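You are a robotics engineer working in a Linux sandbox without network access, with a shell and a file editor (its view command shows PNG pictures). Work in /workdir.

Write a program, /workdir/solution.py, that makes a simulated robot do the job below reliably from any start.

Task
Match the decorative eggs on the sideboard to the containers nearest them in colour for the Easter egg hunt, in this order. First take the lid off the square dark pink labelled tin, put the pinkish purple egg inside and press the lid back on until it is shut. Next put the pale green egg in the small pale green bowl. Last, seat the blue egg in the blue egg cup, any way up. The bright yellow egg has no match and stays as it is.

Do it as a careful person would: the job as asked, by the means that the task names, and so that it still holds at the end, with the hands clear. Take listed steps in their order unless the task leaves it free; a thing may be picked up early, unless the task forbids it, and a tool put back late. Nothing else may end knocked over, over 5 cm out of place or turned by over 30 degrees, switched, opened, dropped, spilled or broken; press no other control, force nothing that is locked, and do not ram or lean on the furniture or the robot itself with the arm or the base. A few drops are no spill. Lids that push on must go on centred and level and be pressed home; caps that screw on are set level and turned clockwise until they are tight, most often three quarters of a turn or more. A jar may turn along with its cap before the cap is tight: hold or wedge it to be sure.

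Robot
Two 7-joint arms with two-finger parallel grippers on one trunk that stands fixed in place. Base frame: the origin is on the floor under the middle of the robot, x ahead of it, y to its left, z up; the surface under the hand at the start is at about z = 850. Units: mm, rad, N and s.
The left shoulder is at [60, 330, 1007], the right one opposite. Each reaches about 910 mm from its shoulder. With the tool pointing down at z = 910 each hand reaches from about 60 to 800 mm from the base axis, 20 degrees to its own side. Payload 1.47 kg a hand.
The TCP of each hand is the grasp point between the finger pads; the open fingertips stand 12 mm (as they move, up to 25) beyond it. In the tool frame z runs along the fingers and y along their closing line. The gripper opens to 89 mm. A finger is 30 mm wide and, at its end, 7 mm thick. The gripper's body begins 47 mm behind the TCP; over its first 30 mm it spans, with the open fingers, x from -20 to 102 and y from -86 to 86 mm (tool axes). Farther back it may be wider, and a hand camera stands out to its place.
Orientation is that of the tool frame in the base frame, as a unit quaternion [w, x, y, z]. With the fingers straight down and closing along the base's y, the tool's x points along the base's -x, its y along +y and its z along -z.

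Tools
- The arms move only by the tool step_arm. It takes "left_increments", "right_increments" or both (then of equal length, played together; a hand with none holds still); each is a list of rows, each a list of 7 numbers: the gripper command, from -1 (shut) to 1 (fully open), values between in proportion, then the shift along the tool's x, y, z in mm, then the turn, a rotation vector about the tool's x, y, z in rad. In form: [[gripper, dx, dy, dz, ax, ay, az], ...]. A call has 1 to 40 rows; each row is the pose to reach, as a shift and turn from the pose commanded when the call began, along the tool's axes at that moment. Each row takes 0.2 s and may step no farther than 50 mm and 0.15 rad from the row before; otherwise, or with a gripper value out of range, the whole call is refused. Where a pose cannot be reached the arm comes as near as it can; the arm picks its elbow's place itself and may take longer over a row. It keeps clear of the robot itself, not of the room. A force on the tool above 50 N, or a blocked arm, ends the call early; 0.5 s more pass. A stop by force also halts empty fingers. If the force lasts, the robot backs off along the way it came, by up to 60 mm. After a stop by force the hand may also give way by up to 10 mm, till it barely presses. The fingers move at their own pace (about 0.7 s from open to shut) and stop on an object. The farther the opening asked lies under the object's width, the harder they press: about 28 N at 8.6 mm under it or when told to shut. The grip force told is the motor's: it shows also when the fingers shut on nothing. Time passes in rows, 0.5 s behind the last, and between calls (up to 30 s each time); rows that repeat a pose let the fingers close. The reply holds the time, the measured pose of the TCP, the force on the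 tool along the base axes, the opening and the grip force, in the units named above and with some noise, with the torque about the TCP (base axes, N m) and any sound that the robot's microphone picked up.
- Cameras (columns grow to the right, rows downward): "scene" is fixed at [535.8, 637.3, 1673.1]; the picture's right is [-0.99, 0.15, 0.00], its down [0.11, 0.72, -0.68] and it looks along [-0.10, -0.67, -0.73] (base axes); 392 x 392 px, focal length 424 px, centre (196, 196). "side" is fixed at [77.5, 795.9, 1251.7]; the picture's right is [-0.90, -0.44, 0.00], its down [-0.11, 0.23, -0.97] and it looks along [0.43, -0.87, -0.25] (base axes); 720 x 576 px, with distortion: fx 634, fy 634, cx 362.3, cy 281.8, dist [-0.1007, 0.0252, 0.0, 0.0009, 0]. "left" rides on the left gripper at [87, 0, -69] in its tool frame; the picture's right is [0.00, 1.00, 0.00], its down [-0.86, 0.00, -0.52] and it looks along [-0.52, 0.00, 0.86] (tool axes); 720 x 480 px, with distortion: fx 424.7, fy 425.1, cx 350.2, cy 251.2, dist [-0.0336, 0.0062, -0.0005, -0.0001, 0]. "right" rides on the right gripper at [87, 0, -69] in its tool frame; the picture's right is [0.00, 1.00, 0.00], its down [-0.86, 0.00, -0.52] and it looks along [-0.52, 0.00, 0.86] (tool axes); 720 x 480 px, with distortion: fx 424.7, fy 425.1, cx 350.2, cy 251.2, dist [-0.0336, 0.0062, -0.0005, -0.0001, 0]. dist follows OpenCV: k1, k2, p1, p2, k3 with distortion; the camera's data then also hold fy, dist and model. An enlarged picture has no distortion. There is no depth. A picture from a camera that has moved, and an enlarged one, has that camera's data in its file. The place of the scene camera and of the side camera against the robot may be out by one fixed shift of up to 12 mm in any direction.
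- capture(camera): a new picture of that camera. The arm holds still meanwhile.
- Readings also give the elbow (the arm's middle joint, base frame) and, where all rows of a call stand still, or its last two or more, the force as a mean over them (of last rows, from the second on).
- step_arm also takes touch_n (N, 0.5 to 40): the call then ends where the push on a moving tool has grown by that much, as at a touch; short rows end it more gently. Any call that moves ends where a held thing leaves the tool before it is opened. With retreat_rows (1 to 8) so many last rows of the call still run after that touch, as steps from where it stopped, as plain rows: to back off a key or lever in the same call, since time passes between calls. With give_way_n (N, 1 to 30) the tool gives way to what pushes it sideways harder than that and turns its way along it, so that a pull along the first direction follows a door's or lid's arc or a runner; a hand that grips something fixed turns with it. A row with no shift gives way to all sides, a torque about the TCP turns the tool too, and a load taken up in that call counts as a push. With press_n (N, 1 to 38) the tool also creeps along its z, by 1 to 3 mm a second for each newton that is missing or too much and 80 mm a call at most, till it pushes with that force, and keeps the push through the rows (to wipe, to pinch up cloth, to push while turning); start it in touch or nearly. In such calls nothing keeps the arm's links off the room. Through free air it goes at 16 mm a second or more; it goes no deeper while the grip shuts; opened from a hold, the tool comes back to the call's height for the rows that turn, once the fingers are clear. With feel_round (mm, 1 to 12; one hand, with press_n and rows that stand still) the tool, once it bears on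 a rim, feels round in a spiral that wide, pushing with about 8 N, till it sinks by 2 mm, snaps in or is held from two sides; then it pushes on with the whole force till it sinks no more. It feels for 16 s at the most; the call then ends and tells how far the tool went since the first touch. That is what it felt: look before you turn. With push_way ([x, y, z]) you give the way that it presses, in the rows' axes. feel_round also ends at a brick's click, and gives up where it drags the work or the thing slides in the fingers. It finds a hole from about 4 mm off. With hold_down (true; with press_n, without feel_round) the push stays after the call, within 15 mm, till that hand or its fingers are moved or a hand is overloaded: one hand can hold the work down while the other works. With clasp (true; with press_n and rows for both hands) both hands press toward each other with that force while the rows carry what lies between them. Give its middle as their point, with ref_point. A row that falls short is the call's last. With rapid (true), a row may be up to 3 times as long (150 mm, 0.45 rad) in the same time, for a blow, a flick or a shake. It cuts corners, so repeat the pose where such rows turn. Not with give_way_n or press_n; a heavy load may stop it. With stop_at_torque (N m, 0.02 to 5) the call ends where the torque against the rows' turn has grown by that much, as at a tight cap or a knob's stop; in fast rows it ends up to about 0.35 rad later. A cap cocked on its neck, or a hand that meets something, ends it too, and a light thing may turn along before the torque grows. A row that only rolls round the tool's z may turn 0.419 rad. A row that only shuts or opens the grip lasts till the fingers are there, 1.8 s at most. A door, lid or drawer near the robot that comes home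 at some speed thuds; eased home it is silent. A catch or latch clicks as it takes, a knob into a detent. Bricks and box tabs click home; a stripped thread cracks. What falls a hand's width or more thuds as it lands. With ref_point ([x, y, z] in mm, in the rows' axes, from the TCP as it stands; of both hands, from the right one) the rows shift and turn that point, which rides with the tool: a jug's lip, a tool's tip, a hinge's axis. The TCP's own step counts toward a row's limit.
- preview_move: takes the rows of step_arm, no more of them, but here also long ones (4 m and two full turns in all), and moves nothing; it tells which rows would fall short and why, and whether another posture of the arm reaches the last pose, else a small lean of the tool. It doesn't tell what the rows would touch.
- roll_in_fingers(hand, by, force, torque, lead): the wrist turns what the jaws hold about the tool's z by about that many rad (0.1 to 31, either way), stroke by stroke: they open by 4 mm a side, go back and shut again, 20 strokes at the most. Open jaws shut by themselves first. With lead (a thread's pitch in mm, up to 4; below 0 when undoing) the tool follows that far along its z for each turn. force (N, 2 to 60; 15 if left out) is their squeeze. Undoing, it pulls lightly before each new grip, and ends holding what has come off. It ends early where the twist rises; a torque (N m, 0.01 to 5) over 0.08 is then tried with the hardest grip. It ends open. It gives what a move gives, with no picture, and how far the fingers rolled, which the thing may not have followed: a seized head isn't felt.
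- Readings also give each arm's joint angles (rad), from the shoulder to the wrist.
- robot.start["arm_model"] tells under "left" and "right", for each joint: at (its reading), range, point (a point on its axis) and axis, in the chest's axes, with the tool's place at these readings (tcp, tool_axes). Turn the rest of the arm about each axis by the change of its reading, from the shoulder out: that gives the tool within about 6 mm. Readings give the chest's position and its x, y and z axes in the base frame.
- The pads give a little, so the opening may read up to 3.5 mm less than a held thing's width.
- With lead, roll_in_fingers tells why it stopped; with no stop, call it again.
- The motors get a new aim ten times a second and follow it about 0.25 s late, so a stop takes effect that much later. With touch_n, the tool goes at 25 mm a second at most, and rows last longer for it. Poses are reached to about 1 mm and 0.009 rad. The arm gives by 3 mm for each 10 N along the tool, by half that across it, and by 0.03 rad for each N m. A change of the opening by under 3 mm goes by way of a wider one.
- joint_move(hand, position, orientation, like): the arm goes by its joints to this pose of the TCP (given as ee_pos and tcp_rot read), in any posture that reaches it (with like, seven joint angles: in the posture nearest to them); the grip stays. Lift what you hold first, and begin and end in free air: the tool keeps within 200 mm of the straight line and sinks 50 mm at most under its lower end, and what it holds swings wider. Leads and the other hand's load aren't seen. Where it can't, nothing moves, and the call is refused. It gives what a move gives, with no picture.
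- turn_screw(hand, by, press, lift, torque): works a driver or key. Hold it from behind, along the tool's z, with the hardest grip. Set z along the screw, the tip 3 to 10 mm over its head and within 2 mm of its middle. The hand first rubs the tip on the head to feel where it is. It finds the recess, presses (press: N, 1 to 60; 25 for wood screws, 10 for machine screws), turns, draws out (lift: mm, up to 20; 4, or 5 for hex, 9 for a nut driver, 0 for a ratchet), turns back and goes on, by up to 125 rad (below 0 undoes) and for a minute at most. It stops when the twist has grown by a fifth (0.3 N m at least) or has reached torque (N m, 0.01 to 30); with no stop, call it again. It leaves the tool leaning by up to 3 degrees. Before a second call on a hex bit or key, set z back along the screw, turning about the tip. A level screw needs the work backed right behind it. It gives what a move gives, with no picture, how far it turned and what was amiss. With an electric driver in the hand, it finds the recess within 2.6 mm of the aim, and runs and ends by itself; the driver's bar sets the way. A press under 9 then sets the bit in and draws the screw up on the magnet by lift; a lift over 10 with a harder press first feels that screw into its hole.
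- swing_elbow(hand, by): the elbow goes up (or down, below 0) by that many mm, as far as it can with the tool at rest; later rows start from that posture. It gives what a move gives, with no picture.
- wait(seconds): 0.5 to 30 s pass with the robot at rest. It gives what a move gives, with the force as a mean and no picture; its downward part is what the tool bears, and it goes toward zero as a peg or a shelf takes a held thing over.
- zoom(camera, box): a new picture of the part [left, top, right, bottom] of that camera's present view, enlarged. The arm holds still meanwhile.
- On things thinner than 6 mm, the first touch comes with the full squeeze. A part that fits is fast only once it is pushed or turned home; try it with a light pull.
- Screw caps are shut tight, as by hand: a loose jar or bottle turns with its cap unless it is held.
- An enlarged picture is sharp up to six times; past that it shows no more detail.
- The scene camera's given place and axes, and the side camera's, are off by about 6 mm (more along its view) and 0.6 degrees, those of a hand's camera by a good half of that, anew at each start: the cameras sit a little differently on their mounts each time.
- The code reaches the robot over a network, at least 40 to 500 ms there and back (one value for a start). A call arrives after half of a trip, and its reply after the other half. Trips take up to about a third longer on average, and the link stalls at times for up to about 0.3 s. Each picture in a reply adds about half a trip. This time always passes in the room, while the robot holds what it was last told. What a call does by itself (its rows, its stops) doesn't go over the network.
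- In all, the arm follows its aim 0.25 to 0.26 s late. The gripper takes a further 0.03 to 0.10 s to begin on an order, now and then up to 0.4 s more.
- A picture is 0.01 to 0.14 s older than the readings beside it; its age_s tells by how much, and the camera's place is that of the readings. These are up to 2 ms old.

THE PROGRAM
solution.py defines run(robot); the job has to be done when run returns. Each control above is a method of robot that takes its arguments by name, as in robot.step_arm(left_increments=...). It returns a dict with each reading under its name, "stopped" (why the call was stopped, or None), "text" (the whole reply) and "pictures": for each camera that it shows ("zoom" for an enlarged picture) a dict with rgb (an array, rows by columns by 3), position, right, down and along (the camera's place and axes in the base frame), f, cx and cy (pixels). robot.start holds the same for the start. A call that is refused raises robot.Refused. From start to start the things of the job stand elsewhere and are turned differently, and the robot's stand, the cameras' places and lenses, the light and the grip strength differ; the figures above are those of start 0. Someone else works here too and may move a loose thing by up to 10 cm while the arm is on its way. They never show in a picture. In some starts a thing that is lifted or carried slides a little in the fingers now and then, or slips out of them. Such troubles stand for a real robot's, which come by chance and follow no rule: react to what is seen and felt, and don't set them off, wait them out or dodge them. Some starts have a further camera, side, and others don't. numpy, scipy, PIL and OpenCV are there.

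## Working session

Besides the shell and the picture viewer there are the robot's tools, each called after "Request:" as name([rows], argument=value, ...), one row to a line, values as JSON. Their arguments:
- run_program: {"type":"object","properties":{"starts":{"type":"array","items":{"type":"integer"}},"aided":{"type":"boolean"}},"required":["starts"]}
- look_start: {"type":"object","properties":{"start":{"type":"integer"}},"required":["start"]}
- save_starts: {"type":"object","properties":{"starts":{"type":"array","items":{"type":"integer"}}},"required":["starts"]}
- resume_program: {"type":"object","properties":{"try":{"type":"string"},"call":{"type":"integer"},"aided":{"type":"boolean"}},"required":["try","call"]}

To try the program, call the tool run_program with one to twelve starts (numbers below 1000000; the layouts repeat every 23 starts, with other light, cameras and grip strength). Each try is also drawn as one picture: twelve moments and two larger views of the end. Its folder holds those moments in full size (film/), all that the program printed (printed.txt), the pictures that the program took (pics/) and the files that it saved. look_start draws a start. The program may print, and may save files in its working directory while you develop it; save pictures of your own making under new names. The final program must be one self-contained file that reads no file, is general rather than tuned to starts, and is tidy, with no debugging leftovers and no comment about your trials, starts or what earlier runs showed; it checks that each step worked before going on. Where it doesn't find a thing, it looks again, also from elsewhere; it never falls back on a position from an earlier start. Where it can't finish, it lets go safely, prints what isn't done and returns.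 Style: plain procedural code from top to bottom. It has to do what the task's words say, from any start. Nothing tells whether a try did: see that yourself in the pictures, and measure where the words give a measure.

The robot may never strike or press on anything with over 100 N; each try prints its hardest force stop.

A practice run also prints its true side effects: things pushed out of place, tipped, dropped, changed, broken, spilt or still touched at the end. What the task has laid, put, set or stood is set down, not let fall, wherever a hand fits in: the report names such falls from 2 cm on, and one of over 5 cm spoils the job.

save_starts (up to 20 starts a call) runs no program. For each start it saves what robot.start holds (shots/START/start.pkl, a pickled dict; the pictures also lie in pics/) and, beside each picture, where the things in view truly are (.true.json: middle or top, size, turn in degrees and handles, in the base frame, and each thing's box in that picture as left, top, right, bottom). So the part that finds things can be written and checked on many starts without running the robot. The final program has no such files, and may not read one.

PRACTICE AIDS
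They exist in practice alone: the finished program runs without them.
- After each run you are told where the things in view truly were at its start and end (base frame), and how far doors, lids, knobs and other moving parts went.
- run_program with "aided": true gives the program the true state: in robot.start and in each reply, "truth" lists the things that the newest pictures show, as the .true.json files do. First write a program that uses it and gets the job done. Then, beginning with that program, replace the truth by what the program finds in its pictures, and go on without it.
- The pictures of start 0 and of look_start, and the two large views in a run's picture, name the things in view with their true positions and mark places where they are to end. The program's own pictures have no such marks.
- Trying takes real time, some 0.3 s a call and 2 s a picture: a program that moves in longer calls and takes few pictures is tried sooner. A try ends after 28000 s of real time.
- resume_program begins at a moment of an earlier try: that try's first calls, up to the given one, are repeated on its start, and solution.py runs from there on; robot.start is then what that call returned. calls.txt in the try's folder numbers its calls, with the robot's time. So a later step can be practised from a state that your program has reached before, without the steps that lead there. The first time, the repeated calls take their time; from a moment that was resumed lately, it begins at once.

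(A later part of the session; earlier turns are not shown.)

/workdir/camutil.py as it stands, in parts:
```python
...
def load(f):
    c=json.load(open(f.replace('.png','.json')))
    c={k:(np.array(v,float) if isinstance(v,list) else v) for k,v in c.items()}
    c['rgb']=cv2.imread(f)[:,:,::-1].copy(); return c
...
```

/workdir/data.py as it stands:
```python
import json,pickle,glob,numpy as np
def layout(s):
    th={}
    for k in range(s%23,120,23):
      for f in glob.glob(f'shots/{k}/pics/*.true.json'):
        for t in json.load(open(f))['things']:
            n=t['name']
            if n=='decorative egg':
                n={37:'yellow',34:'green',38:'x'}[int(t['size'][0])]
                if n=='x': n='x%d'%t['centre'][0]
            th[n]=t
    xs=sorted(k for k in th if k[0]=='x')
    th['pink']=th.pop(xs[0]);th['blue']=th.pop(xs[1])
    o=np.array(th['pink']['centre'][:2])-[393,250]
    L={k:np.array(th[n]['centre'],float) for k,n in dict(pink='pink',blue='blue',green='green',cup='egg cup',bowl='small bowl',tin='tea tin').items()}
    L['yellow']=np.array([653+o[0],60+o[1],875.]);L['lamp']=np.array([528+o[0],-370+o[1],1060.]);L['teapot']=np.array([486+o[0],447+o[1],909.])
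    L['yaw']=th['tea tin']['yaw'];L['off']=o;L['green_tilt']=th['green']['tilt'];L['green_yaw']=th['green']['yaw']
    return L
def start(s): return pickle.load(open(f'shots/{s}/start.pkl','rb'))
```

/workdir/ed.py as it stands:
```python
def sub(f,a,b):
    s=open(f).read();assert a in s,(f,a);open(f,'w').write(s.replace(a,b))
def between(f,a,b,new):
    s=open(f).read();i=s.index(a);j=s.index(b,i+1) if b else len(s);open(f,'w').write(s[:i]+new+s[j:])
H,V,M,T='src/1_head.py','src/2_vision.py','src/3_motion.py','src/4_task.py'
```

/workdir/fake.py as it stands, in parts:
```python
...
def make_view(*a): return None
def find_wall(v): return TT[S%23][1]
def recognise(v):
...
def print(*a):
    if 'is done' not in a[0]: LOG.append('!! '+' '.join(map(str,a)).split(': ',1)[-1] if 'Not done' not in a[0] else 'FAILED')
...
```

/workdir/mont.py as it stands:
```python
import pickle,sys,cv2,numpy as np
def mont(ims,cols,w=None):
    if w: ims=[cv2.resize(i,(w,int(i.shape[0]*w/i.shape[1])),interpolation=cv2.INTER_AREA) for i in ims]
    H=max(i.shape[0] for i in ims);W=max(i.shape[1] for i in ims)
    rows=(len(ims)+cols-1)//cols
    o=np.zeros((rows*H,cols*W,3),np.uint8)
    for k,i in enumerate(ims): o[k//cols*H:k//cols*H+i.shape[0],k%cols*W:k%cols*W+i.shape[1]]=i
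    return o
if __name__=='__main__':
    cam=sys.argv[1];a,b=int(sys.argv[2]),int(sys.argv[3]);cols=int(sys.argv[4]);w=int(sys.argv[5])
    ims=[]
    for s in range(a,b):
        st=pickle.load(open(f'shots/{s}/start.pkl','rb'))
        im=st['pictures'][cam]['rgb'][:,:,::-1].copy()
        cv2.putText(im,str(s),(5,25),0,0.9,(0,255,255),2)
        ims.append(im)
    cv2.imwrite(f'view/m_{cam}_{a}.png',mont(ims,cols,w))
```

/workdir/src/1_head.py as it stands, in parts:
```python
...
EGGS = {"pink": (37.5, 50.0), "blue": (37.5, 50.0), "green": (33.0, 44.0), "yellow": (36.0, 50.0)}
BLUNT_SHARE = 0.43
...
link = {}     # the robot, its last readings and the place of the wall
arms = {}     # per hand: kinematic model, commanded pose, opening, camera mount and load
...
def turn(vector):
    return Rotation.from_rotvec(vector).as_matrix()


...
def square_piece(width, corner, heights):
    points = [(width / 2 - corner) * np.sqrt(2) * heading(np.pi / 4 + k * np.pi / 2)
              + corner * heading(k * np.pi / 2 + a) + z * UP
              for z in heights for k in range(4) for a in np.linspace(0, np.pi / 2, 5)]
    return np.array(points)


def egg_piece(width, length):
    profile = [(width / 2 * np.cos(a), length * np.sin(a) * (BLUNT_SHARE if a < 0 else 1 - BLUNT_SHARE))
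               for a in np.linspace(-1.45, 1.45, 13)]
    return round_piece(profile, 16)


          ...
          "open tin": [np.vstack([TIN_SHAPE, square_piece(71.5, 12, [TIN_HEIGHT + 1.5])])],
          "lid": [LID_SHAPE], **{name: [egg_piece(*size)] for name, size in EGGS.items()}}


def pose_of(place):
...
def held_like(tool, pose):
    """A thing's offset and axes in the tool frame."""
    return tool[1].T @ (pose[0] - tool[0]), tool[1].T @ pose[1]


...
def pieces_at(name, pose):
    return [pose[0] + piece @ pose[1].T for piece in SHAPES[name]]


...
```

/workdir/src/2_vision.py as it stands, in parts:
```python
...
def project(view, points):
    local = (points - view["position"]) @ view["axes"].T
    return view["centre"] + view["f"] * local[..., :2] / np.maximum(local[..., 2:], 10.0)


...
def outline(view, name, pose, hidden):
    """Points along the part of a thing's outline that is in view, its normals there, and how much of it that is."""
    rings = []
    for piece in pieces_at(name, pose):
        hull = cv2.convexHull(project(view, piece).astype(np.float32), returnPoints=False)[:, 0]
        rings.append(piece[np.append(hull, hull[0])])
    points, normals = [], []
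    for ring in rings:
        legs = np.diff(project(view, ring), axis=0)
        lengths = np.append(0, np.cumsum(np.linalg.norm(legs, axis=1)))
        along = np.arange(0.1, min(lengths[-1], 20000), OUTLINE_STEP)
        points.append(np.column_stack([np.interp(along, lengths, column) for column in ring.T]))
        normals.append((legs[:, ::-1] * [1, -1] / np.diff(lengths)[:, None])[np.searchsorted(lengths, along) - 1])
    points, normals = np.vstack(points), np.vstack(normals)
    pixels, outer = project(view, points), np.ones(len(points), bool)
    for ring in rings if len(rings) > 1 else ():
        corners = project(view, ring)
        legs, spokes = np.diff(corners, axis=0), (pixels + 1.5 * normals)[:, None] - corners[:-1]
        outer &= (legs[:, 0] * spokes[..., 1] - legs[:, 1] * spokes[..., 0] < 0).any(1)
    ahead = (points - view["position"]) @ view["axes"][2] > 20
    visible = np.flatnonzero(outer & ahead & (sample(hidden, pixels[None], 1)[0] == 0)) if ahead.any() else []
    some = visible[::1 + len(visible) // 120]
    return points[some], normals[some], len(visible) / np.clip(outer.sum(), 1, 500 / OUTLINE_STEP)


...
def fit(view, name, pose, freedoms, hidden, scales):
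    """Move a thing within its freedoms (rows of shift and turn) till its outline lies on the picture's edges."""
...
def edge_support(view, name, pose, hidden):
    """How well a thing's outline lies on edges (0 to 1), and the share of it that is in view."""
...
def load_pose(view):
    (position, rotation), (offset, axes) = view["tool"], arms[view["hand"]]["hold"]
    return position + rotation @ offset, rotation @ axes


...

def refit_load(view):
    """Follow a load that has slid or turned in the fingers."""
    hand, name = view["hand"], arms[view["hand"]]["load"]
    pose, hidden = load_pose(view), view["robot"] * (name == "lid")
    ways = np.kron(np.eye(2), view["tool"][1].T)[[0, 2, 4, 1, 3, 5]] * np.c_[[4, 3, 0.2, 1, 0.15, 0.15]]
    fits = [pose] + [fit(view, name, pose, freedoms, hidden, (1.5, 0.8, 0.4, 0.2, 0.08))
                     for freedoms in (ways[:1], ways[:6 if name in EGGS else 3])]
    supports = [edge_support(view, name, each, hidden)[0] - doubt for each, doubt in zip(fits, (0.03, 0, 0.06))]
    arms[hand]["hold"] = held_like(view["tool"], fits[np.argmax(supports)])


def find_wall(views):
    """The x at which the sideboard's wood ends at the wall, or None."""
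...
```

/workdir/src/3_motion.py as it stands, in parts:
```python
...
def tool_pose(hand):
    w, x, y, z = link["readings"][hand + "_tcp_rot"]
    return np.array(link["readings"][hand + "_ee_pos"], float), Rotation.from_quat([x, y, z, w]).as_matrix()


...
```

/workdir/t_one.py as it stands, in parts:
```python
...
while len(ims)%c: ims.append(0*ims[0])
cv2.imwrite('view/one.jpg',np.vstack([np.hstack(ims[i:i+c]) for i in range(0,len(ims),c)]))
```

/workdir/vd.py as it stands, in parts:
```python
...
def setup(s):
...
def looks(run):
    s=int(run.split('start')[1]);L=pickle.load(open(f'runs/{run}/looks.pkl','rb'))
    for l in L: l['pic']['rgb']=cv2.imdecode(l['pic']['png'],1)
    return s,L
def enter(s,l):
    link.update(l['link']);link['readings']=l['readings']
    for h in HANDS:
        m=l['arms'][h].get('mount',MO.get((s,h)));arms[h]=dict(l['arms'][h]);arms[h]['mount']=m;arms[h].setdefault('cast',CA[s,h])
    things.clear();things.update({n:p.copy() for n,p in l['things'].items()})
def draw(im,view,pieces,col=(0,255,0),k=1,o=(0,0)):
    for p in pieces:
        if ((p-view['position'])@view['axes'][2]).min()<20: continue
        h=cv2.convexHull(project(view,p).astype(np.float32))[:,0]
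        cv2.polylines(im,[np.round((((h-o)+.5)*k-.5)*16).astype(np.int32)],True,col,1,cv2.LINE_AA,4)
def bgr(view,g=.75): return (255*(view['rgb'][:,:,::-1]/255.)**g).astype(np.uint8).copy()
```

```bash
cd /workdir && cat t_one.py; sed -n 66,85p runs/021_start11/log.txt | cut -c1-200; python - <<'E'
exec(open('vd.py').read())
s,L=looks('021_start11');setup(s);ims=[]
for i in (15,16,21):
    l=L[i];enter(s,l);v=make_view(l['hand'],l['pic']);im=bgr(v)
    draw(im,v,pieces_at('lid',load_pose(v)),(0,255,0));print(i,edge_support(v,'lid',load_pose(v),v['robot']))
    arms[l['hand']]['hold']=l['hold'];draw(im,v,pieces_at('lid',load_pose(v)),(0,0,255));print(i,edge_support(v,'lid',load_pose(v),v['robot']))
    ims.append(im)
    print([t for t in l['truth'] if 'lid' in str(t)][:2] if l['truth'] else None)
cv2.imwrite('view/one.jpg',np.hstack(ims[:2]),[1,92])
E
```

```text
exec(open('vd.py').read())
# t_one.py name RUN:idx ... : match details of one thing in given looks
name=sys.argv[1];ims=[]
for a in sys.argv[2:]:
    run,i=a.split(':');s,L=looks(run);setup(s);l=L[int(i)];enter(s,l);v=make_view(l['hand'],l['pic']);im=bgr(v)
    if l['hold'] is not None: arms[l['hand']]['hold']=l['hold']
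    hid=hidden_for(v,name);im[hid>0]=im[hid>0]//2+[60,0,0]
    p=things.get(name,l['after'].get(name))
    if p is not None:
        q,f=match(v,name,[p,*resting_places(name,*p[:2])] if name in EGGS else [p],hid,.45)
        draw(im,v,pieces_at(name,pose_of(p)),(0,0,255));draw(im,v,pieces_at(name,pose_of(f)))
        print(a,'q %.2f'%q,f-p,'support/share',np.array(edge_support(v,name,pose_of(f),hid)),'own/wood',np.array(colour_shares(v,name,pose_of(f),hid)))
    ims.append(im)
n=len(ims);c=2 if n>1 else 1
while len(ims)%c: ims.append(0*ims[0])
cv2.imwrite('view/one.jpg',np.vstack([np.hstack(ims[i:i+c]) for i in range(0,len(ims),c)]))
 138.2 65 approach r [421.9  21.5 931.7] e [ 0.1  0.1 -0. ] F [-0.2 -0.9  0.3] w 88.9
 138.2 LOOK 14 r approach lid2
 140.8 67 grip_lid r [422.2  23.1 894.4] e [-0.1  0.2 -0.3] F [-0.7 -0.5 -0.4] w 88.9
 143.0 68 close_on_lid r [423.1  22.2 866.2] e [ 0.8 -0.7 -0.5] F [-0.8  0.3 -1.2] w 88.9
 144.8 69 set_fingers r [423.1  22.2 866.4] e [ 0.8 -0.7 -0.3] F [-0.2  0.4  0.2] w 81.8
 146.3 70 withdraw r [422.3  22.8 894.4] e [-0.  -0.1 -0.3] F [-0.2  0.4 -1. ] w 81.8
 148.1 71 withdraw r [422.4  21.6 932.5] e [0.6 0.2 0.8] F [-0.3  0.  -1.4] w 81.8
 148.1 LOOK 15 r take_up hold [-0.2 -0.3 19. ] d [-1.2  0.   2.6] [ 0.  12.1  0. ]
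 151.7 73 approach r [ 485.  -140.5 1067.6] e [ 0.1  0.2 -0.2] F [-0.5 -0.4 -0.7] w 81.8
 151.7 LOOK 16 r approach open2 gree2 hold [-0.2 -0.3 19. ] d [ 0.  0. -0.] [ 0. -0. -0.]
 156.6 75 set_lid_on r [ 479.5 -119.7  989.5] e [0.5 0.5 1.9] F [-1.4 -0.8  6.3] w 81.8
 158.4 76 set_lid_on r [ 479.3 -119.8  986.9] e [ 0.3  0.4 15.3] F [-0.2  0.5  1. ] w 81.8 stopped in row 4 (right hand): touch; the commanded pose now lies on the row's line, as far along as the tool
 160.7 77 set_lid_on r [ 478.5 -119.7  988.2] e [-0.1 -0.8  0.6] F [ 0.3 -0.1 -0.4] w 81.8
 162.8 78 set_lid_on r [ 478.1 -120.   983.5] e [-0.5 -1.1 11.9] F [ 0.2 -0.1 -0.1] w 81.8 stopped in row 6 (right hand): touch; the commanded pose now lies on the row's line, as far along as the tool
 164.3 79 set_lid_on r [ 479.4 -121.4  986.9] e [-0.   0.2 -0.7] F [-0.1 -0.2 -0.2] w 81.8
 166.1 80 set_lid_on r [ 479.1 -121.5  984.2] e [-0.3  0.1 12.6] F [ 0.3 -0.2 -0.2] w 81.8 stopped in row 5 (right hand): touch; the commanded pose now lies on the row's line, as far along as the tool
 167.6 81 set_lid_on r [ 480.3 -119.7  988.7] e [0.1 0.1 1.1] F [0.4 0.3 0.5] w 81.8
 169.2 82 set_lid_on r [ 480.1 -119.3  986.5] e [-0.1  0.5 14.9] F [ 0.3 -0.1  0.8] w 81.8 stopped in row 4 (right hand): touch; the commanded pose now lies on the row's line, as far along as the tool
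 170.8 83 set_lid_on r [ 478.7 -120.7  987.5] e [ 0.9 -0.1 -0.1] F [0.1 0.1 0.2] w 81.8
 172.7 84 set_lid_on r [ 479.  -120.7  983.4] e [ 1.2 -0.1 11.8] F [0.1 1.  1.3] w 81.8 stopped in row 5 (right hand): touch; the commanded pose now lies on the row's line, as far along as the tool go
15 (np.float32(0.23910645), np.float64(1.03))
15 (np.float32(0.623553), np.float64(1.1))
[{'name': 'lid', 'centre': [422.0, 23.0, 918.0], 'size': [82.0, 82.0, 18.0], 'yaw': -149.0, 'tilt': 0, 'foot_top_z': [909.0, 927.0]}, {'name': 'top right sideboard drawer', 'centre': [505.0, 40.0, 669.0], 'handles': [[336.0, 40.0, 702.0]], 'moves': 'slides', 'axis': [-1.0, 0.0, 0.0], 'now': 0.0, 'shut_open': [0.0, 338.0]}]
16 (np.float32(0.58457255), np.float64(1.095))
16 (np.float32(0.5852293), np.float64(1.095))
[{'name': 'lid', 'centre': [485.0, -142.0, 1053.0], 'size': [82.0, 82.0, 18.0], 'yaw': -162.0, 'tilt': 13, 'foot_top_z': [1035.0, 1071.0]}, {'name': 'top right sideboard drawer', 'centre': [505.0, 40.0, 669.0], 'handles': [[336.0, 40.0, 702.0]], 'moves': 'slides', 'axis': [-1.0, 0.0, 0.0], 'now': 0.0, 'shut_open': [0.0, 338.0]}]
21 (np.float32(0.58971024), np.float64(1.01))
21 (np.float32(0.64077854), np.float64(1.035))
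[{'name': 'lid', 'centre': [421.0, 41.0, 924.0], 'size': [82.0, 82.0, 18.0], 'yaw': -150.0, 'tilt': 0, 'foot_top_z': [915.0, 933.0]}, {'name': 'top right sideboard drawer', 'centre': [505.0, 40.0, 669.0], 'handles': [[336.0, 40.0, 702.0]], 'moves': 'slides', 'axis': [-1.0, 0.0, 0.0], 'now': 0.0, 'shut_open': [0.0, 338.0]}]
```

View /workdir/view/one.jpg

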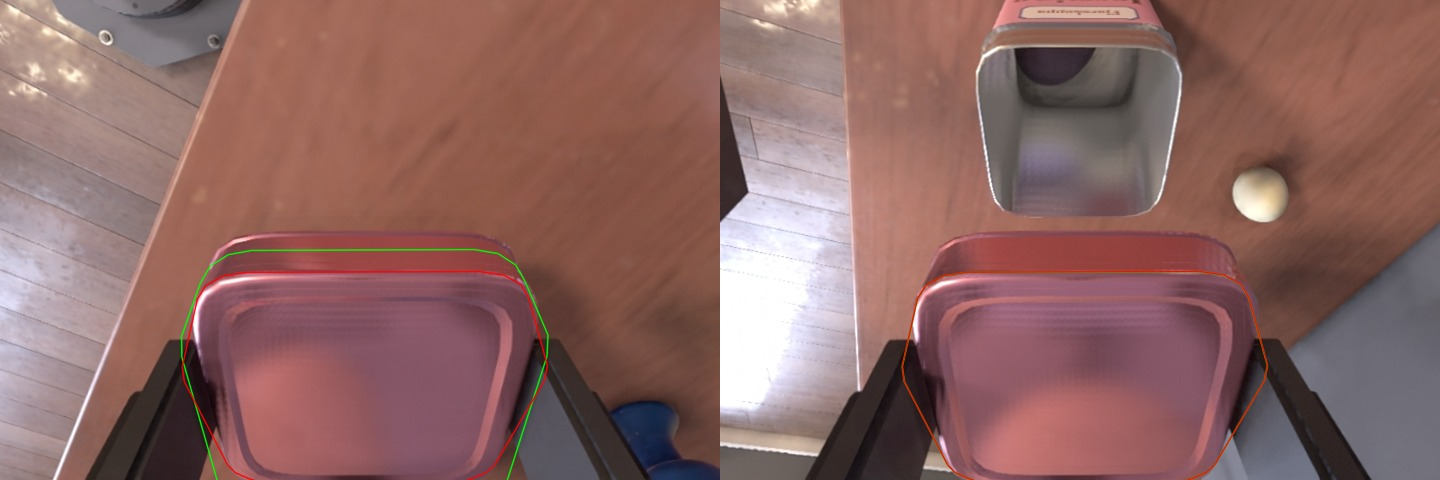

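```bash
cd /workdir && cat > t_slide.py <<'E'
exec(open('vd.py').read())
# true offset of held things in the tool frame, against the estimate
KEY={'lid':'lid','pink':'pinkish','blue':'blue egg','green':'green egg'}
names=set()
for run in sys.argv[1:]:
    s=int(run.split('start')[1]);L=pickle.load(open(f'runs/{run}/looks.pkl','rb'));out=[]
    for i,l in enumerate(L):
        h=l['hand'];n=l['arms'][h]['load']
        if not n or not l.get('truth') or 'hold' not in l: continue
        link['readings']=l['readings'];p,R=tool_pose(h)
        ts=[t for t in l['truth'] if (t['name']=='lid' if n=='lid' else n in t['name'] and 'egg' in t['name'] and 'cup' not in t['name'])]
        if not ts: out.append(f'{i}{n[0]} -');continue
        t=ts[0];o,a=l['hold'];c=o+a@([0,0,9] if n=='lid' else [0,0,(0.5-BLUNT_SHARE)*EGGS[n][1]])
        e=R.T@(np.array(t['centre'])-p)-c
        out.append(f"{i}{n[0]} {e.round().astype(int).tolist()}"+(f" t{t['tilt']}/{np.degrees(np.arccos(abs((R@a)[2,2]))):.0f}" if n=='lid' else ''))
    print(run,*out,sep=' | ')
E
python t_slide.py $(ls runs | grep -E '^(017|018|020|021)')
```

```text
017_start1 | 3l [-1, 0, 0] t0/nan | 8p - | 9p - | 10p - | 15l [-1, 0, 0] t0/nan | 16l [-1, 0, 1] t0/nan | 21g - | 22g - | 23g - | 28b - | 29b - | 30b -
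017_start2 | 3l [-1, 1, 0] t0/nan | 8p - | 9p - | 10p - | 15l [-1, -1, 0] t0/nan | 16l [-2, 0, 0] t0/1 | 27g - | 28g - | 29g - | 34b - | 35b - | 36b - | 38b - | 39b - | 41b - | 42b -
017_start7 | 3l [-1, 0, 0] t0/nan | 8p - | 9p - | 10p - | 15l [-1, 0, 0] t0/nan | 16l [-1, 0, 0] t0/nan | 18l [-1, 0, 1] t0/1 | 19l [-2, 0, 0] t0/nan | 21l [-2, 0, 0] t0/0 | 22l [-1, 0, 0] t0/1 | 24l [-2, 0, 0] t0/1 | 25l [-1, 0, 0] t0/1 | 27l [-1, -1, 0] t0/0 | 28l [-2, 0, -1] t0/nan
018_start10 | 3l [-1, 1, 0] t0/nan | 8p - | 9p - | 10p - | 15l [-1, 0, 0] t0/0 | 16l [-1, 0, 0] t0/nan | 21g - | 22g - | 23g - | 28b - | 29b - | 30b - | 34b - | 35b -
018_start3 | 3l [-1, 0, 0] t0/nan | 8p - | 9p - | 10p - | 15l [-1, 1, 0] t1/nan | 16l [-1, 0, 0] t1/nan | 21g - | 22g - | 23g - | 28b - | 29b - | 30b - | 32b - | 33b -
018_start4 | 3l [0, -1, 0] t0/0 | 8p - | 9p - | 10p - | 15l [0, 0, 0] t0/nan | 16l [-1, 0, 0] t0/nan | 18l [3, 0, -43] t1/28 | 19l [10, 0, -45] t26/17 | 21l [10, 1, -45] t26/17 | 24l [11, 0, -44] t26/17 | 26l [10, 0, -44] t26/17 | 36l [6, 1, -43] t26/17
018_start5 | 3l [-1, 1, 0] t0/nan | 8p - | 9p - | 10p - | 15l [-2, 0, 0] t0/1 | 16l [0, 0, -1] t1/1 | 21g - | 22g - | 23g - | 28b - | 29b - | 30b -
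018_start6 | 3l [-1, 0, 0] t0/0 | 8p - | 9p - | 10p - | 15l [-1, 0, 0] t0/nan | 16l [-1, -1, 0] t2/2 | 21g - | 22g - | 23g - | 28b - | 29b - | 30b - | 32b - | 33b - | 35b - | 36b - | 39b - | 40b - | 43b - | 44b - | 47b - | 48b - | 50b - | 53b - | 54b - | 57b - | 58b - | 61b - | 62b - | 65b - | 66b - | 69b - | 70b -
018_start7 | 3l [-1, 0, 0] t0/0 | 8p - | 9p - | 10p - | 15l [-1, 0, 0] t0/nan | 16l [-1, 0, 0] t0/nan | 21g - | 22g - | 23g - | 28b - | 29b - | 31b - | 34b - | 36b - | 37b - | 38b -
018_start8 | 3l [0, 0, 0] t0/nan | 8p - | 9p - | 10p - | 15l [-1, -1, 0] t0/nan | 16l [-1, -1, 0] t0/nan | 18l [-19, -1, -43] t0/14 | 19l [-19, 0, -43] t15/nan | 21l [-19, 0, -43] t15/nan | 31l [-17, -1, -43] t15/0 | 33l [-17, -1, -43] t15/1 | 43l [-20, -1, -41] t15/1
018_start9 | 3l [-1, 0, 0] t0/nan | 8p - | 9p - | 10p - | 15l [-1, 0, 0] t0/nan | 16l [-1, 0, 0] t0/nan | 21g - | 22g - | 23g - | 28b - | 29b - | 30b -
020_start4 | 3l [0, 0, -1] t0/2 | 8p - | 9p - | 10p - | 15l [1, 0, 0] t0/0 | 16l [0, 1, 0] t0/1 | 21g - | 22g - | 23g - | 28b - | 29b - | 30b -
020_start6 | 3l [0, 0, -1] t0/nan | 8p - | 9p - | 10p - | 15l [0, 1, 0] t0/nan | 16l [0, 1, 0] t0/1 | 21g - | 22g - | 23g - | 28b - | 29b - | 30b -
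021_start11 | 3l [1, 0, 0] t0/1 | 8p - | 9p - | 10p - | 15l [3, 1, 4] t0/12 | 16l [4, 0, 4] t13/1 | 21l [0, -2, 0] t0/1 | 22l [0, -2, 0] t0/1 | 27g - | 28g - | 29g - | 34b - | 35b - | 36b -
021_start13 | 3l [0, 0, 0] t0/0 | 8p - | 9p - | 10p - | 15l [0, -1, 0] t0/nan | 16l [0, 0, 0] t0/nan | 21g - | 22g - | 23g - | 28b - | 29b - | 30b -
021_start14 | 3l [0, -1, 0] t0/nan | 8p - | 9p - | 10p - | 15l [1, 0, -1] t0/1 | 16l [0, 0, -1] t1/0 | 21g - | 22g - | 23g - | 28b - | 29b - | 30b -
021_start15 | 3l [0, 0, 1] t0/nan | 8p - | 9p - | 10p - | 15l [0, -1, 0] t0/nan | 16l [0, -1, 0] t1/nan | 21g - | 22g - | 23g - | 28b - | 29b - | 30b -
021_start16 | 3l [0, 0, 0] t0/1 | 8p - | 9p - | 10p - | 15l [0, 1, -1] t0/nan | 16l [0, 1, -1] t0/nan | 21g - | 22g - | 23g - | 28b - | 29b - | 30b -
021_start17 | 3l [0, 0, 0] t0/1 | 8p - | 9p - | 10p - | 15l [0, -1, 0] t0/nan | 16l [0, -2, 0] t0/nan | 21g - | 22g - | 23g - | 28b - | 29b - | 30b -
021_start18 | 3l [-1, 0, 0] t0/nan | 8p - | 9p - | 10p - | 15l [0, 0, 0] t0/nan | 16l [0, 0, 0] t0/nan | 21g - | 22g - | 23g - | 28b - | 29b - | 30b -
021_start19 | 3l [0, 0, 0] t0/nan | 8p - | 9p - | 10p - | 15l [-1, 0, -1] t0/nan | 16l [0, 1, -1] t0/nan | 21g - | 22g - | 23g - | 28b - | 29b - | 30b -
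021_start20 | 3l [0, 0, 0] t0/0 | 8p - | 9p - | 10p - | 15l [0, -1, 0] t0/nan | 16l [0, 0, -1] t0/nan | 21g - | 22g - | 23g - | 28b - | 29b - | 30b -
021_start21 | 3l [0, 0, -1] t0/nan | 8p - | 9p - | 10p - | 15l [-1, 0, 0] t0/nan | 16l [-1, 0, 0] t0/nan | 21g - | 22g - | 23g - | 28b - | 29b - | 30b -
021_start22 | 3l [-1, 0, 0] t0/nan | 8p - | 9p - | 10p - | 15l [-2, -2, 4] t0/nan | 17l [-1, -2, 5] t1/1 | 18l [-3, -2, 4] t0/nan | 20l [-5, -5, 15] t11/7 | 21l [-3, -1, 14] t15/nan
021_start8 | 3l [0, 1, 0] t0/nan | 8p - | 9p - | 10p - | 15l [0, 1, 0] t0/nan | 16l [0, 0, 0] t1/nan | 21g - | 22g - | 23g - | 28b - | 29b - | 30b -/workdir/t_slide.py:15: RuntimeWarning: invalid value encountered in arccos
  out.append(f"{i}{n[0]} {e.round().astype(int).tolist()}"+(f" t{t['tilt']}/{np.degrees(np.arccos(abs((R@a)[2,2]))):.0f}" if n=='lid' else ''))
```

```bash
cd /workdir && cat > t_lidfit.py <<'E'
exec(open('vd.py').read())
# held lid: refit from wrong priors, error against the truth
if not os.path.exists('/tmp/lidset.pkl'):
    S=[]
    for run in sorted(os.listdir('runs')):
        if run[:3] not in('017','018','020','021'): continue
        s,L=looks(run);setup(s)
        for i,l in enumerate(L):
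            h=l['hand']
            if l['arms'][h]['load']!='lid' or not l.get('truth') or i>16 and run!='021_start11' or (run,i) in(('021_start11',16),): continue
            t=[t for t in l['truth'] if t['name']=='lid'][0];enter(s,l);v=make_view(h,l['pic']);p,R=v['tool']
            o,a=l['arms'][h]['hold']
            if t['tilt']>1 or (R@a)[2,2]<.9995: continue
            c=R.T@(np.array(t['centre'])-p);o=c-a@[0,0,9];o[1]=0
            S.append((run,i,{k:v[k] for k in v if k not in('rgb','colours')},l['pic']['png'],(o,a)))
    pickle.dump(S,open('/tmp/lidset.pkl','wb'))
S=pickle.load(open('/tmp/lidset.pkl','rb'));setup(0)
def test(refit,moves=([0,0,0,0],[0,0,-4,0],[0,0,-7,0],[0,0,-12,0],[3,0,0,0],[-3,0,0,0],[-3,0,-7,0],[0,0,-4,.15],[0,0,-4,-.15]),sub=1):
    for m in moves:
        E=[]
        for run,i,v,png,(o,a) in S[::sub]:
            v['rgb']=v['shades'];h=v['hand'];arms[h].update(load='lid',hold=(o+m[:3],turn([0,m[3],0])@a));refit(v);o2,a2=arms[h]['hold']
            E.append([*(o2-o)[[0,2]],np.degrees(Rotation.from_matrix(a2@a.T).as_rotvec()[1])])
        E=np.array(E);print(m,'med',np.median(E,0),'p90',np.percentile(abs(E),90,0),'max',abs(E).max(0),'bad',(abs(E)>[2.2,3,3]).any(1).sum(),'/',len(E))
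    return E
if __name__=='__main__' and len(sys.argv)>1: test(refit_load)
E
time python t_lidfit.py go; python - <<'E'
import sys;sys.argv=['x']
exec(open('/workdir/t_lidfit.py').read().replace("open('vd","open('/workdir/vd"))
ims=[]
for run,i,v,png,(o,a) in S[::6][:12]:
    im=cv2.imdecode(png,1)[:,:,::-1].copy();im=((np.exp(v['shades'])-12).clip(0,255)/255)[:,:,::-1]**.75*255;im=im.astype(np.uint8).copy()
    arms[v['hand']].update(load='lid',hold=(o,a));P=load_pose(v)
    for pc,c in((square_piece(75.5,15,[17.2]),(0,255,0)),):
        for q in project(v,P[0]+pc@P[1].T): cv2.circle(im,tuple(int(round(x)) for x in q),2,c,-1)
    ims.append(im[200:,140:580])
cv2.imwrite('view/one.jpg',np.vstack([np.hstack(ims[k:k+4]) for k in (0,4,8)]),[1,92])
E
```

```text
[0, 0, 0, 0] med [-0.07  0.    0.  ] p90 [0.92 0.   0.  ] max [1.52 0.   0.  ] bad 0 / 74
[0, 0, -4, 0] med [-0.09 -0.14 -0.08] p90 [1.28 3.09 5.18] max [ 5.78  4.29 16.18] bad 16 / 74
[0, 0, -7, 0] med [-1.   -3.96 -0.97] p90 [ 5.79  7.   13.63] max [14.29 10.05 16.38] bad 66 / 74
[0, 0, -12, 0] med [ -2.83 -12.    -0.  ] p90 [ 7.66 12.   17.39] max [13.55 15.92 23.27] bad 74 / 74
[3, 0, 0, 0] med [-0.05  0.    0.  ] p90 [1.02 0.   0.  ] max [1.54 0.64 0.77] bad 0 / 74
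[-3, 0, 0, 0] med [-0.04  0.    0.  ] p90 [1.05 0.   0.  ] max [1.52 0.   0.  ] bad 0 / 74
[-3, 0, -7, 0] med [-1.96 -4.33  0.  ] p90 [ 8.14  7.   13.65] max [14.41 11.99 18.  ] bad 73 / 74
[0, 0, -4, 0.15] med [-3.39 -4.    8.59] p90 [ 5.07  4.47 14.69] max [12.7   5.5  20.41] bad 55 / 74
[0, 0, -4, -0.15] med [-0.56 -0.86 -1.22] p90 [1.44 4.   8.59] max [2.04 4.   8.59] bad 35 / 74
real	0m21.800s
user	0m20.485s
sys	0m1.604s
```

View /workdir/view/one.jpg

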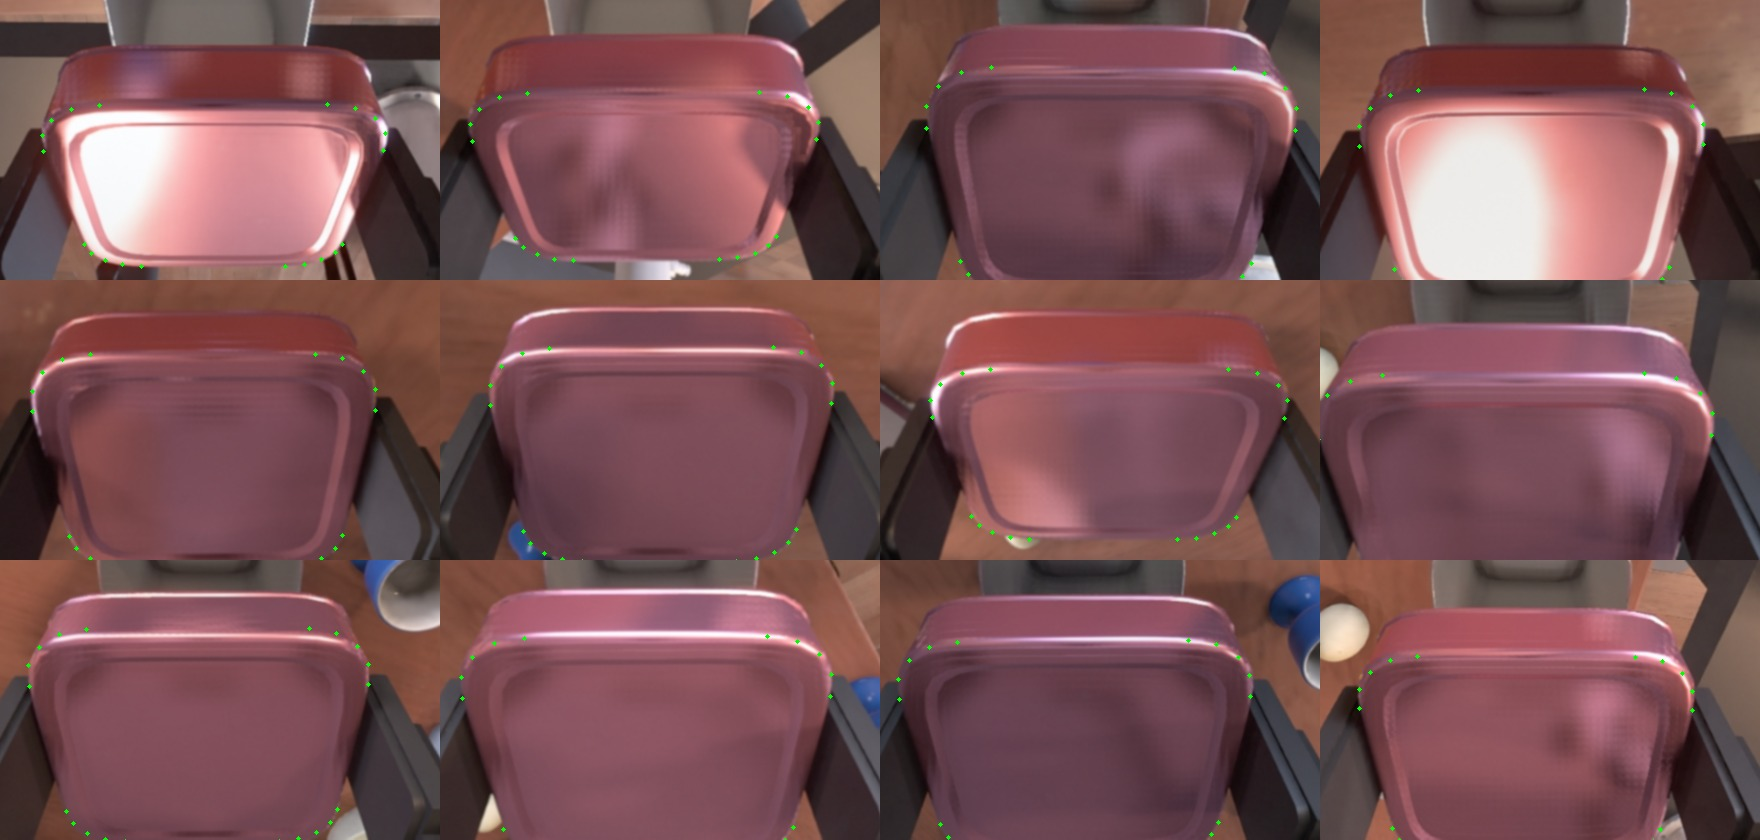

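```bash
cd /workdir && python - <<'E'
from ed import *
sub(V,'''    rings = []
    for piece in pieces_at(name, pose):
        hull''','''    rings, pieces = [], pieces_at(name, pose)
    for piece in pieces + ([pose[0] + CREASES[name] @ pose[1].T] if name in CREASES else []):
        hull''')
sub(V,"for ring in rings if len(rings) > 1 else ():","for ring in rings if len(pieces) > 1 else ():")
sub(H,'''**{name: [egg_piece(*size)] for name, size in EGGS.items()}}
''','''**{name: [egg_piece(*size)] for name, size in EGGS.items()}}
CREASES = {"lid": square_piece(75.5, 15, [16.8])}   # edges that show inside an outline
''')
E
cat > x1.py <<'E'
import sys;sys.argv=['x']
exec(open('t_lidfit.py').read())
def refit(view,D=(0.03,0,0.02,0.05)):
    hand, name = view["hand"], arms[view["hand"]]["load"]
    pose, hidden = load_pose(view), view["robot"] * (name == "lid")
    ways = np.kron(np.eye(2), view["tool"][1].T)[[0, 2, 4, 1, 3, 5]] * np.c_[[3, 6, 0.15, 1, 0.15, 0.15]]
    fits = [pose] + [fit(view, name, pose, freedoms, hidden, (1.5, 0.8, 0.4, 0.2, 0.08)) for freedoms in (ways[:1], ways[:2], ways[:3])]
    supports = [edge_support(view, name, each, hidden)[0] - doubt for each, doubt in zip(fits, D)]
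    arms[hand]["hold"] = held_like(view["tool"], fits[np.argmax(supports)])
test(refit)
for z in (16,17.2):
    CREASES['lid']=square_piece(75.5,15,[z]);print(z);test(refit,([0,0,0,0],[0,0,-7,0]))
E
time python x1.py
```

```text
[0, 0, 0, 0] med [0.19 0.   0.  ] p90 [1.06 0.24 0.  ] max [1.8  2.16 3.67] bad 1 / 74
[0, 0, -4, 0] med [ 0.09 -0.04  0.  ] p90 [1.09 0.9  0.  ] max [1.83 2.44 3.64] bad 1 / 74
[0, 0, -7, 0] med [ 0.06 -0.09  0.  ] p90 [1.09 0.88 0.  ] max [1.83 2.47 3.65] bad 1 / 74
[0, 0, -12, 0] med [ 0.07 -0.1   0.  ] p90 [1.09 0.84 0.54] max [1.95 2.23 3.69] bad 1 / 74
[3, 0, 0, 0] med [0.21 0.   0.  ] p90 [1.06 0.57 0.  ] max [1.81 2.17 3.69] bad 1 / 74
[-3, 0, 0, 0] med [0.11 0.   0.  ] p90 [1.06 0.58 0.  ] max [1.8  2.42 3.65] bad 1 / 74
[-3, 0, -7, 0] med [ 0.07 -0.04  0.  ] p90 [1.09 0.87 0.  ] max [1.97 2.76 3.67] bad 1 / 74
[0, 0, -4, 0.15] med [-0.26  0.17 -0.75] p90 [1.15 1.18 1.7 ] max [5.55 5.14 8.59] bad 6 / 74
[0, 0, -4, -0.15] med [-0.35  0.11 -0.97] p90 [1.24 1.34 2.06] max [ 2.28 11.63  8.59] bad 6 / 74
16
[0, 0, 0, 0] med [0.11 0.   0.  ] p90 [0.99 0.66 0.  ] max [1.29 1.46 0.  ] bad 0 / 74
[0, 0, -7, 0] med [ 0.13 -0.38  0.  ] p90 [1.01 1.07 0.  ] max [1.59 1.62 0.1 ] bad 0 / 74
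17.2
[0, 0, 0, 0] med [0.02 0.   0.  ] p90 [1.   0.23 0.  ] max [1.54 3.2  3.47] bad 2 / 74
[0, 0, -7, 0] med [0.01 0.17 0.  ] p90 [1.18 1.15 1.5 ] max [2.62 4.98 3.56] bad 3 / 74
real	0m31.884s
user	0m31.750s
sys	0m0.316s
```

```bash
cd /workdir && python - <<'E'
from ed import *
sub(H,'square_piece(75.5, 15, [16.8])','square_piece(75.5, 15, [16])')
between(V,'def refit_load','def find_wall','''def refit_load(view):
    """Follow a load that has slid or turned in the fingers; the simplest motion that explains the view is taken."""
    hand, name = view["hand"], arms[view["hand"]]["load"]
    pose, hidden = load_pose(view), view["robot"] * (name == "lid")
    ways = np.kron(np.eye(2), view["tool"][1].T)[[0, 2, 4, 1, 3, 5]] * np.c_[[3, 6, 0.15, 1, 0.15, 0.15]]
    fits = [pose] + [fit(view, name, pose, ways[:count], hidden, (1.5, 0.8, 0.4, 0.2, 0.08))
                     for count in (1, 2, 6 if name in EGGS else 3)]
    supports = [edge_support(view, name, each, hidden)[0] for each in fits]
    arms[hand]["hold"] = held_like(view["tool"], fits[np.argmax(np.subtract(supports, (0.03, 0, 0.025, 0.07)))])


''')
E
cat > x2.py <<'E'
exec(open('vd.py').read())
S={}
for run in sorted(os.listdir('runs')):
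    if run[:3] not in('020','021'): continue
    s,L=looks(run);setup(s)
    for i,l in enumerate(L):
        h=l['hand'];n=l['arms'][h]['load']
        if n not in EGGS or l['why']!='take_up': continue
        enter(s,l);v=make_view(h,l['pic']);o,a=l['arms'][h]['hold'];row=[]
        for m in ([0,0,0],[0,0,-5],[0,0,-9],[5,0,0],[-5,0,0]):
            arms[h]['hold']=(o+m,a);refit_load(v);o2,a2=arms[h]['hold'];row.append([*(o2-o)[[0,2]],np.degrees(Rotation.from_matrix(a2@a.T).magnitude())])
        S.setdefault(n,[]).append(row)
for n in S:
    E=np.array(S[n]);print(n)
    for k in range(5): print('  med',np.median(E[:,k],0),'max',abs(E[:,k]).max(0), E[:,k,1].round())
E
time python x2.py; python t_lidfit.py go
```

```text
pink
  med [0.49 0.   0.  ] max [2.03 0.48 3.94] [ 0. -0. -0.  0. -0. -0.  0.  0.  0.  0. -0. -0.  0.  0.]
  med [ 0.74 -0.09  0.  ] max [2.22 0.69 6.23] [ 1.  0. -0. -0. -1.  0. -0.  0. -0. -1. -0. -1.  0.  0.]
  med [ 1.   -0.47  0.55] max [2.2  0.88 4.58] [-1. -0. -1.  0. -1. -1. -0.  0. -0. -1. -1. -1. -0.  0.]
  med [0.74 0.   0.  ] max [2.   0.98 4.95] [-1. -0. -0.  0. -0. -0.  0.  0.  0.  0. -1. -0.  0.  0.]
  med [0.43 0.   0.  ] max [2.04 0.61 6.92] [ 0.  0.  0.  0. -0. -0.  0.  0.  0.  0.  1. -0.  0.  0.]
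green
  med [0.72 0.   0.  ] max [2.17 0.   0.  ] [-0.  0.  0.  0. -0. -0. -0. -0.  0.  0.  0. -0.  0.]
  med [ 1.27 -0.59  0.  ] max [2.84 1.8  7.87] [-0. -0. -1. -1. -1. -1. -2.  1. -1. -1.  0.  2. -1.]
  med [ 1.35 -0.62  0.  ] max [2.78 1.57 7.98] [-0. -0. -1. -1. -1. -1. -1.  0. -1. -1. -0.  2. -1.]
  med [0.77 0.   0.  ] max [2.11 0.   0.  ] [-0.  0.  0.  0. -0. -0. -0. -0.  0.  0.  0. -0.  0.]
  med [0.6 0.  0. ] max [2.17 0.   0.  ] [-0.  0.  0.  0. -0. -0. -0. -0.  0.  0.  0. -0.  0.]
blue
  med [0.33 0.   0.  ] max [1.15 0.29 6.34] [ 0.  0.  0.  0.  0.  0. -0.  0.  0.  0.  0. -0.  0.]
  med [ 0.78 -0.43  0.  ] max [2.24 1.66 6.35] [-1. -0.  0. -2.  1.  1. -0. -1. -1. -1. -0.  1. -1.]
  med [ 0.75 -0.46  0.  ] max [2.12 1.48 9.86] [-1. -0.  0. -1.  1.  1. -0. -1. -1. -1. -0.  1. -1.]
  med [0.22 0.   0.  ] max [1.1  0.2  3.26] [ 0.  0.  0.  0.  0.  0. -0.  0.  0.  0.  0. -0.  0.]
  med [0.24 0.   0.  ] max [1.14 1.23 8.81] [ 0.  0.  1.  0.  0.  0. -0.  0.  0.  0.  0. -0.  0.]
[0, 0, 0, 0] med [0.11 0.   0.  ] p90 [1.08 0.   0.  ] max [1.29 1.46 0.  ] bad 0 / 74
[0, 0, -4, 0] med [ 0.06 -0.27  0.  ] p90 [1.03 1.04 0.  ] max [1.68 1.64 0.39] bad 0 / 74
[0, 0, -7, 0] med [ 0.13 -0.38  0.  ] p90 [1.01 1.07 0.  ] max [1.59 1.62 0.1 ] bad 0 / 74
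[0, 0, -12, 0] med [ 0.09 -0.36  0.  ] p90 [1.03 1.14 0.  ] max [1.67 1.71 0.7 ] bad 0 / 74
[3, 0, 0, 0] med [0.15 0.   0.  ] p90 [1.04 0.73 0.  ] max [1.29 1.55 0.  ] bad 0 / 74
[-3, 0, 0, 0] med [0.1 0.  0. ] p90 [1.05 0.66 0.  ] max [1.33 1.46 0.  ] bad 0 / 74
[-3, 0, -7, 0] med [ 0.09 -0.36  0.  ] p90 [1.03 1.09 0.  ] max [1.68 1.67 0.21] bad 0 / 74
[0, 0, -4, 0.15] med [ 0.09 -0.28 -0.1 ] p90 [0.93 1.32 1.95] max [6.43 5.09 8.59] bad 6 / 74
[0, 0, -4, -0.15] med [-0.03 -0.34 -0.41] p90 [0.95 1.47 2.73] max [ 2.25 12.51  8.59] bad 8 / 74
real	0m9.286s
user	0m9.228s
sys	0m0.228s
```

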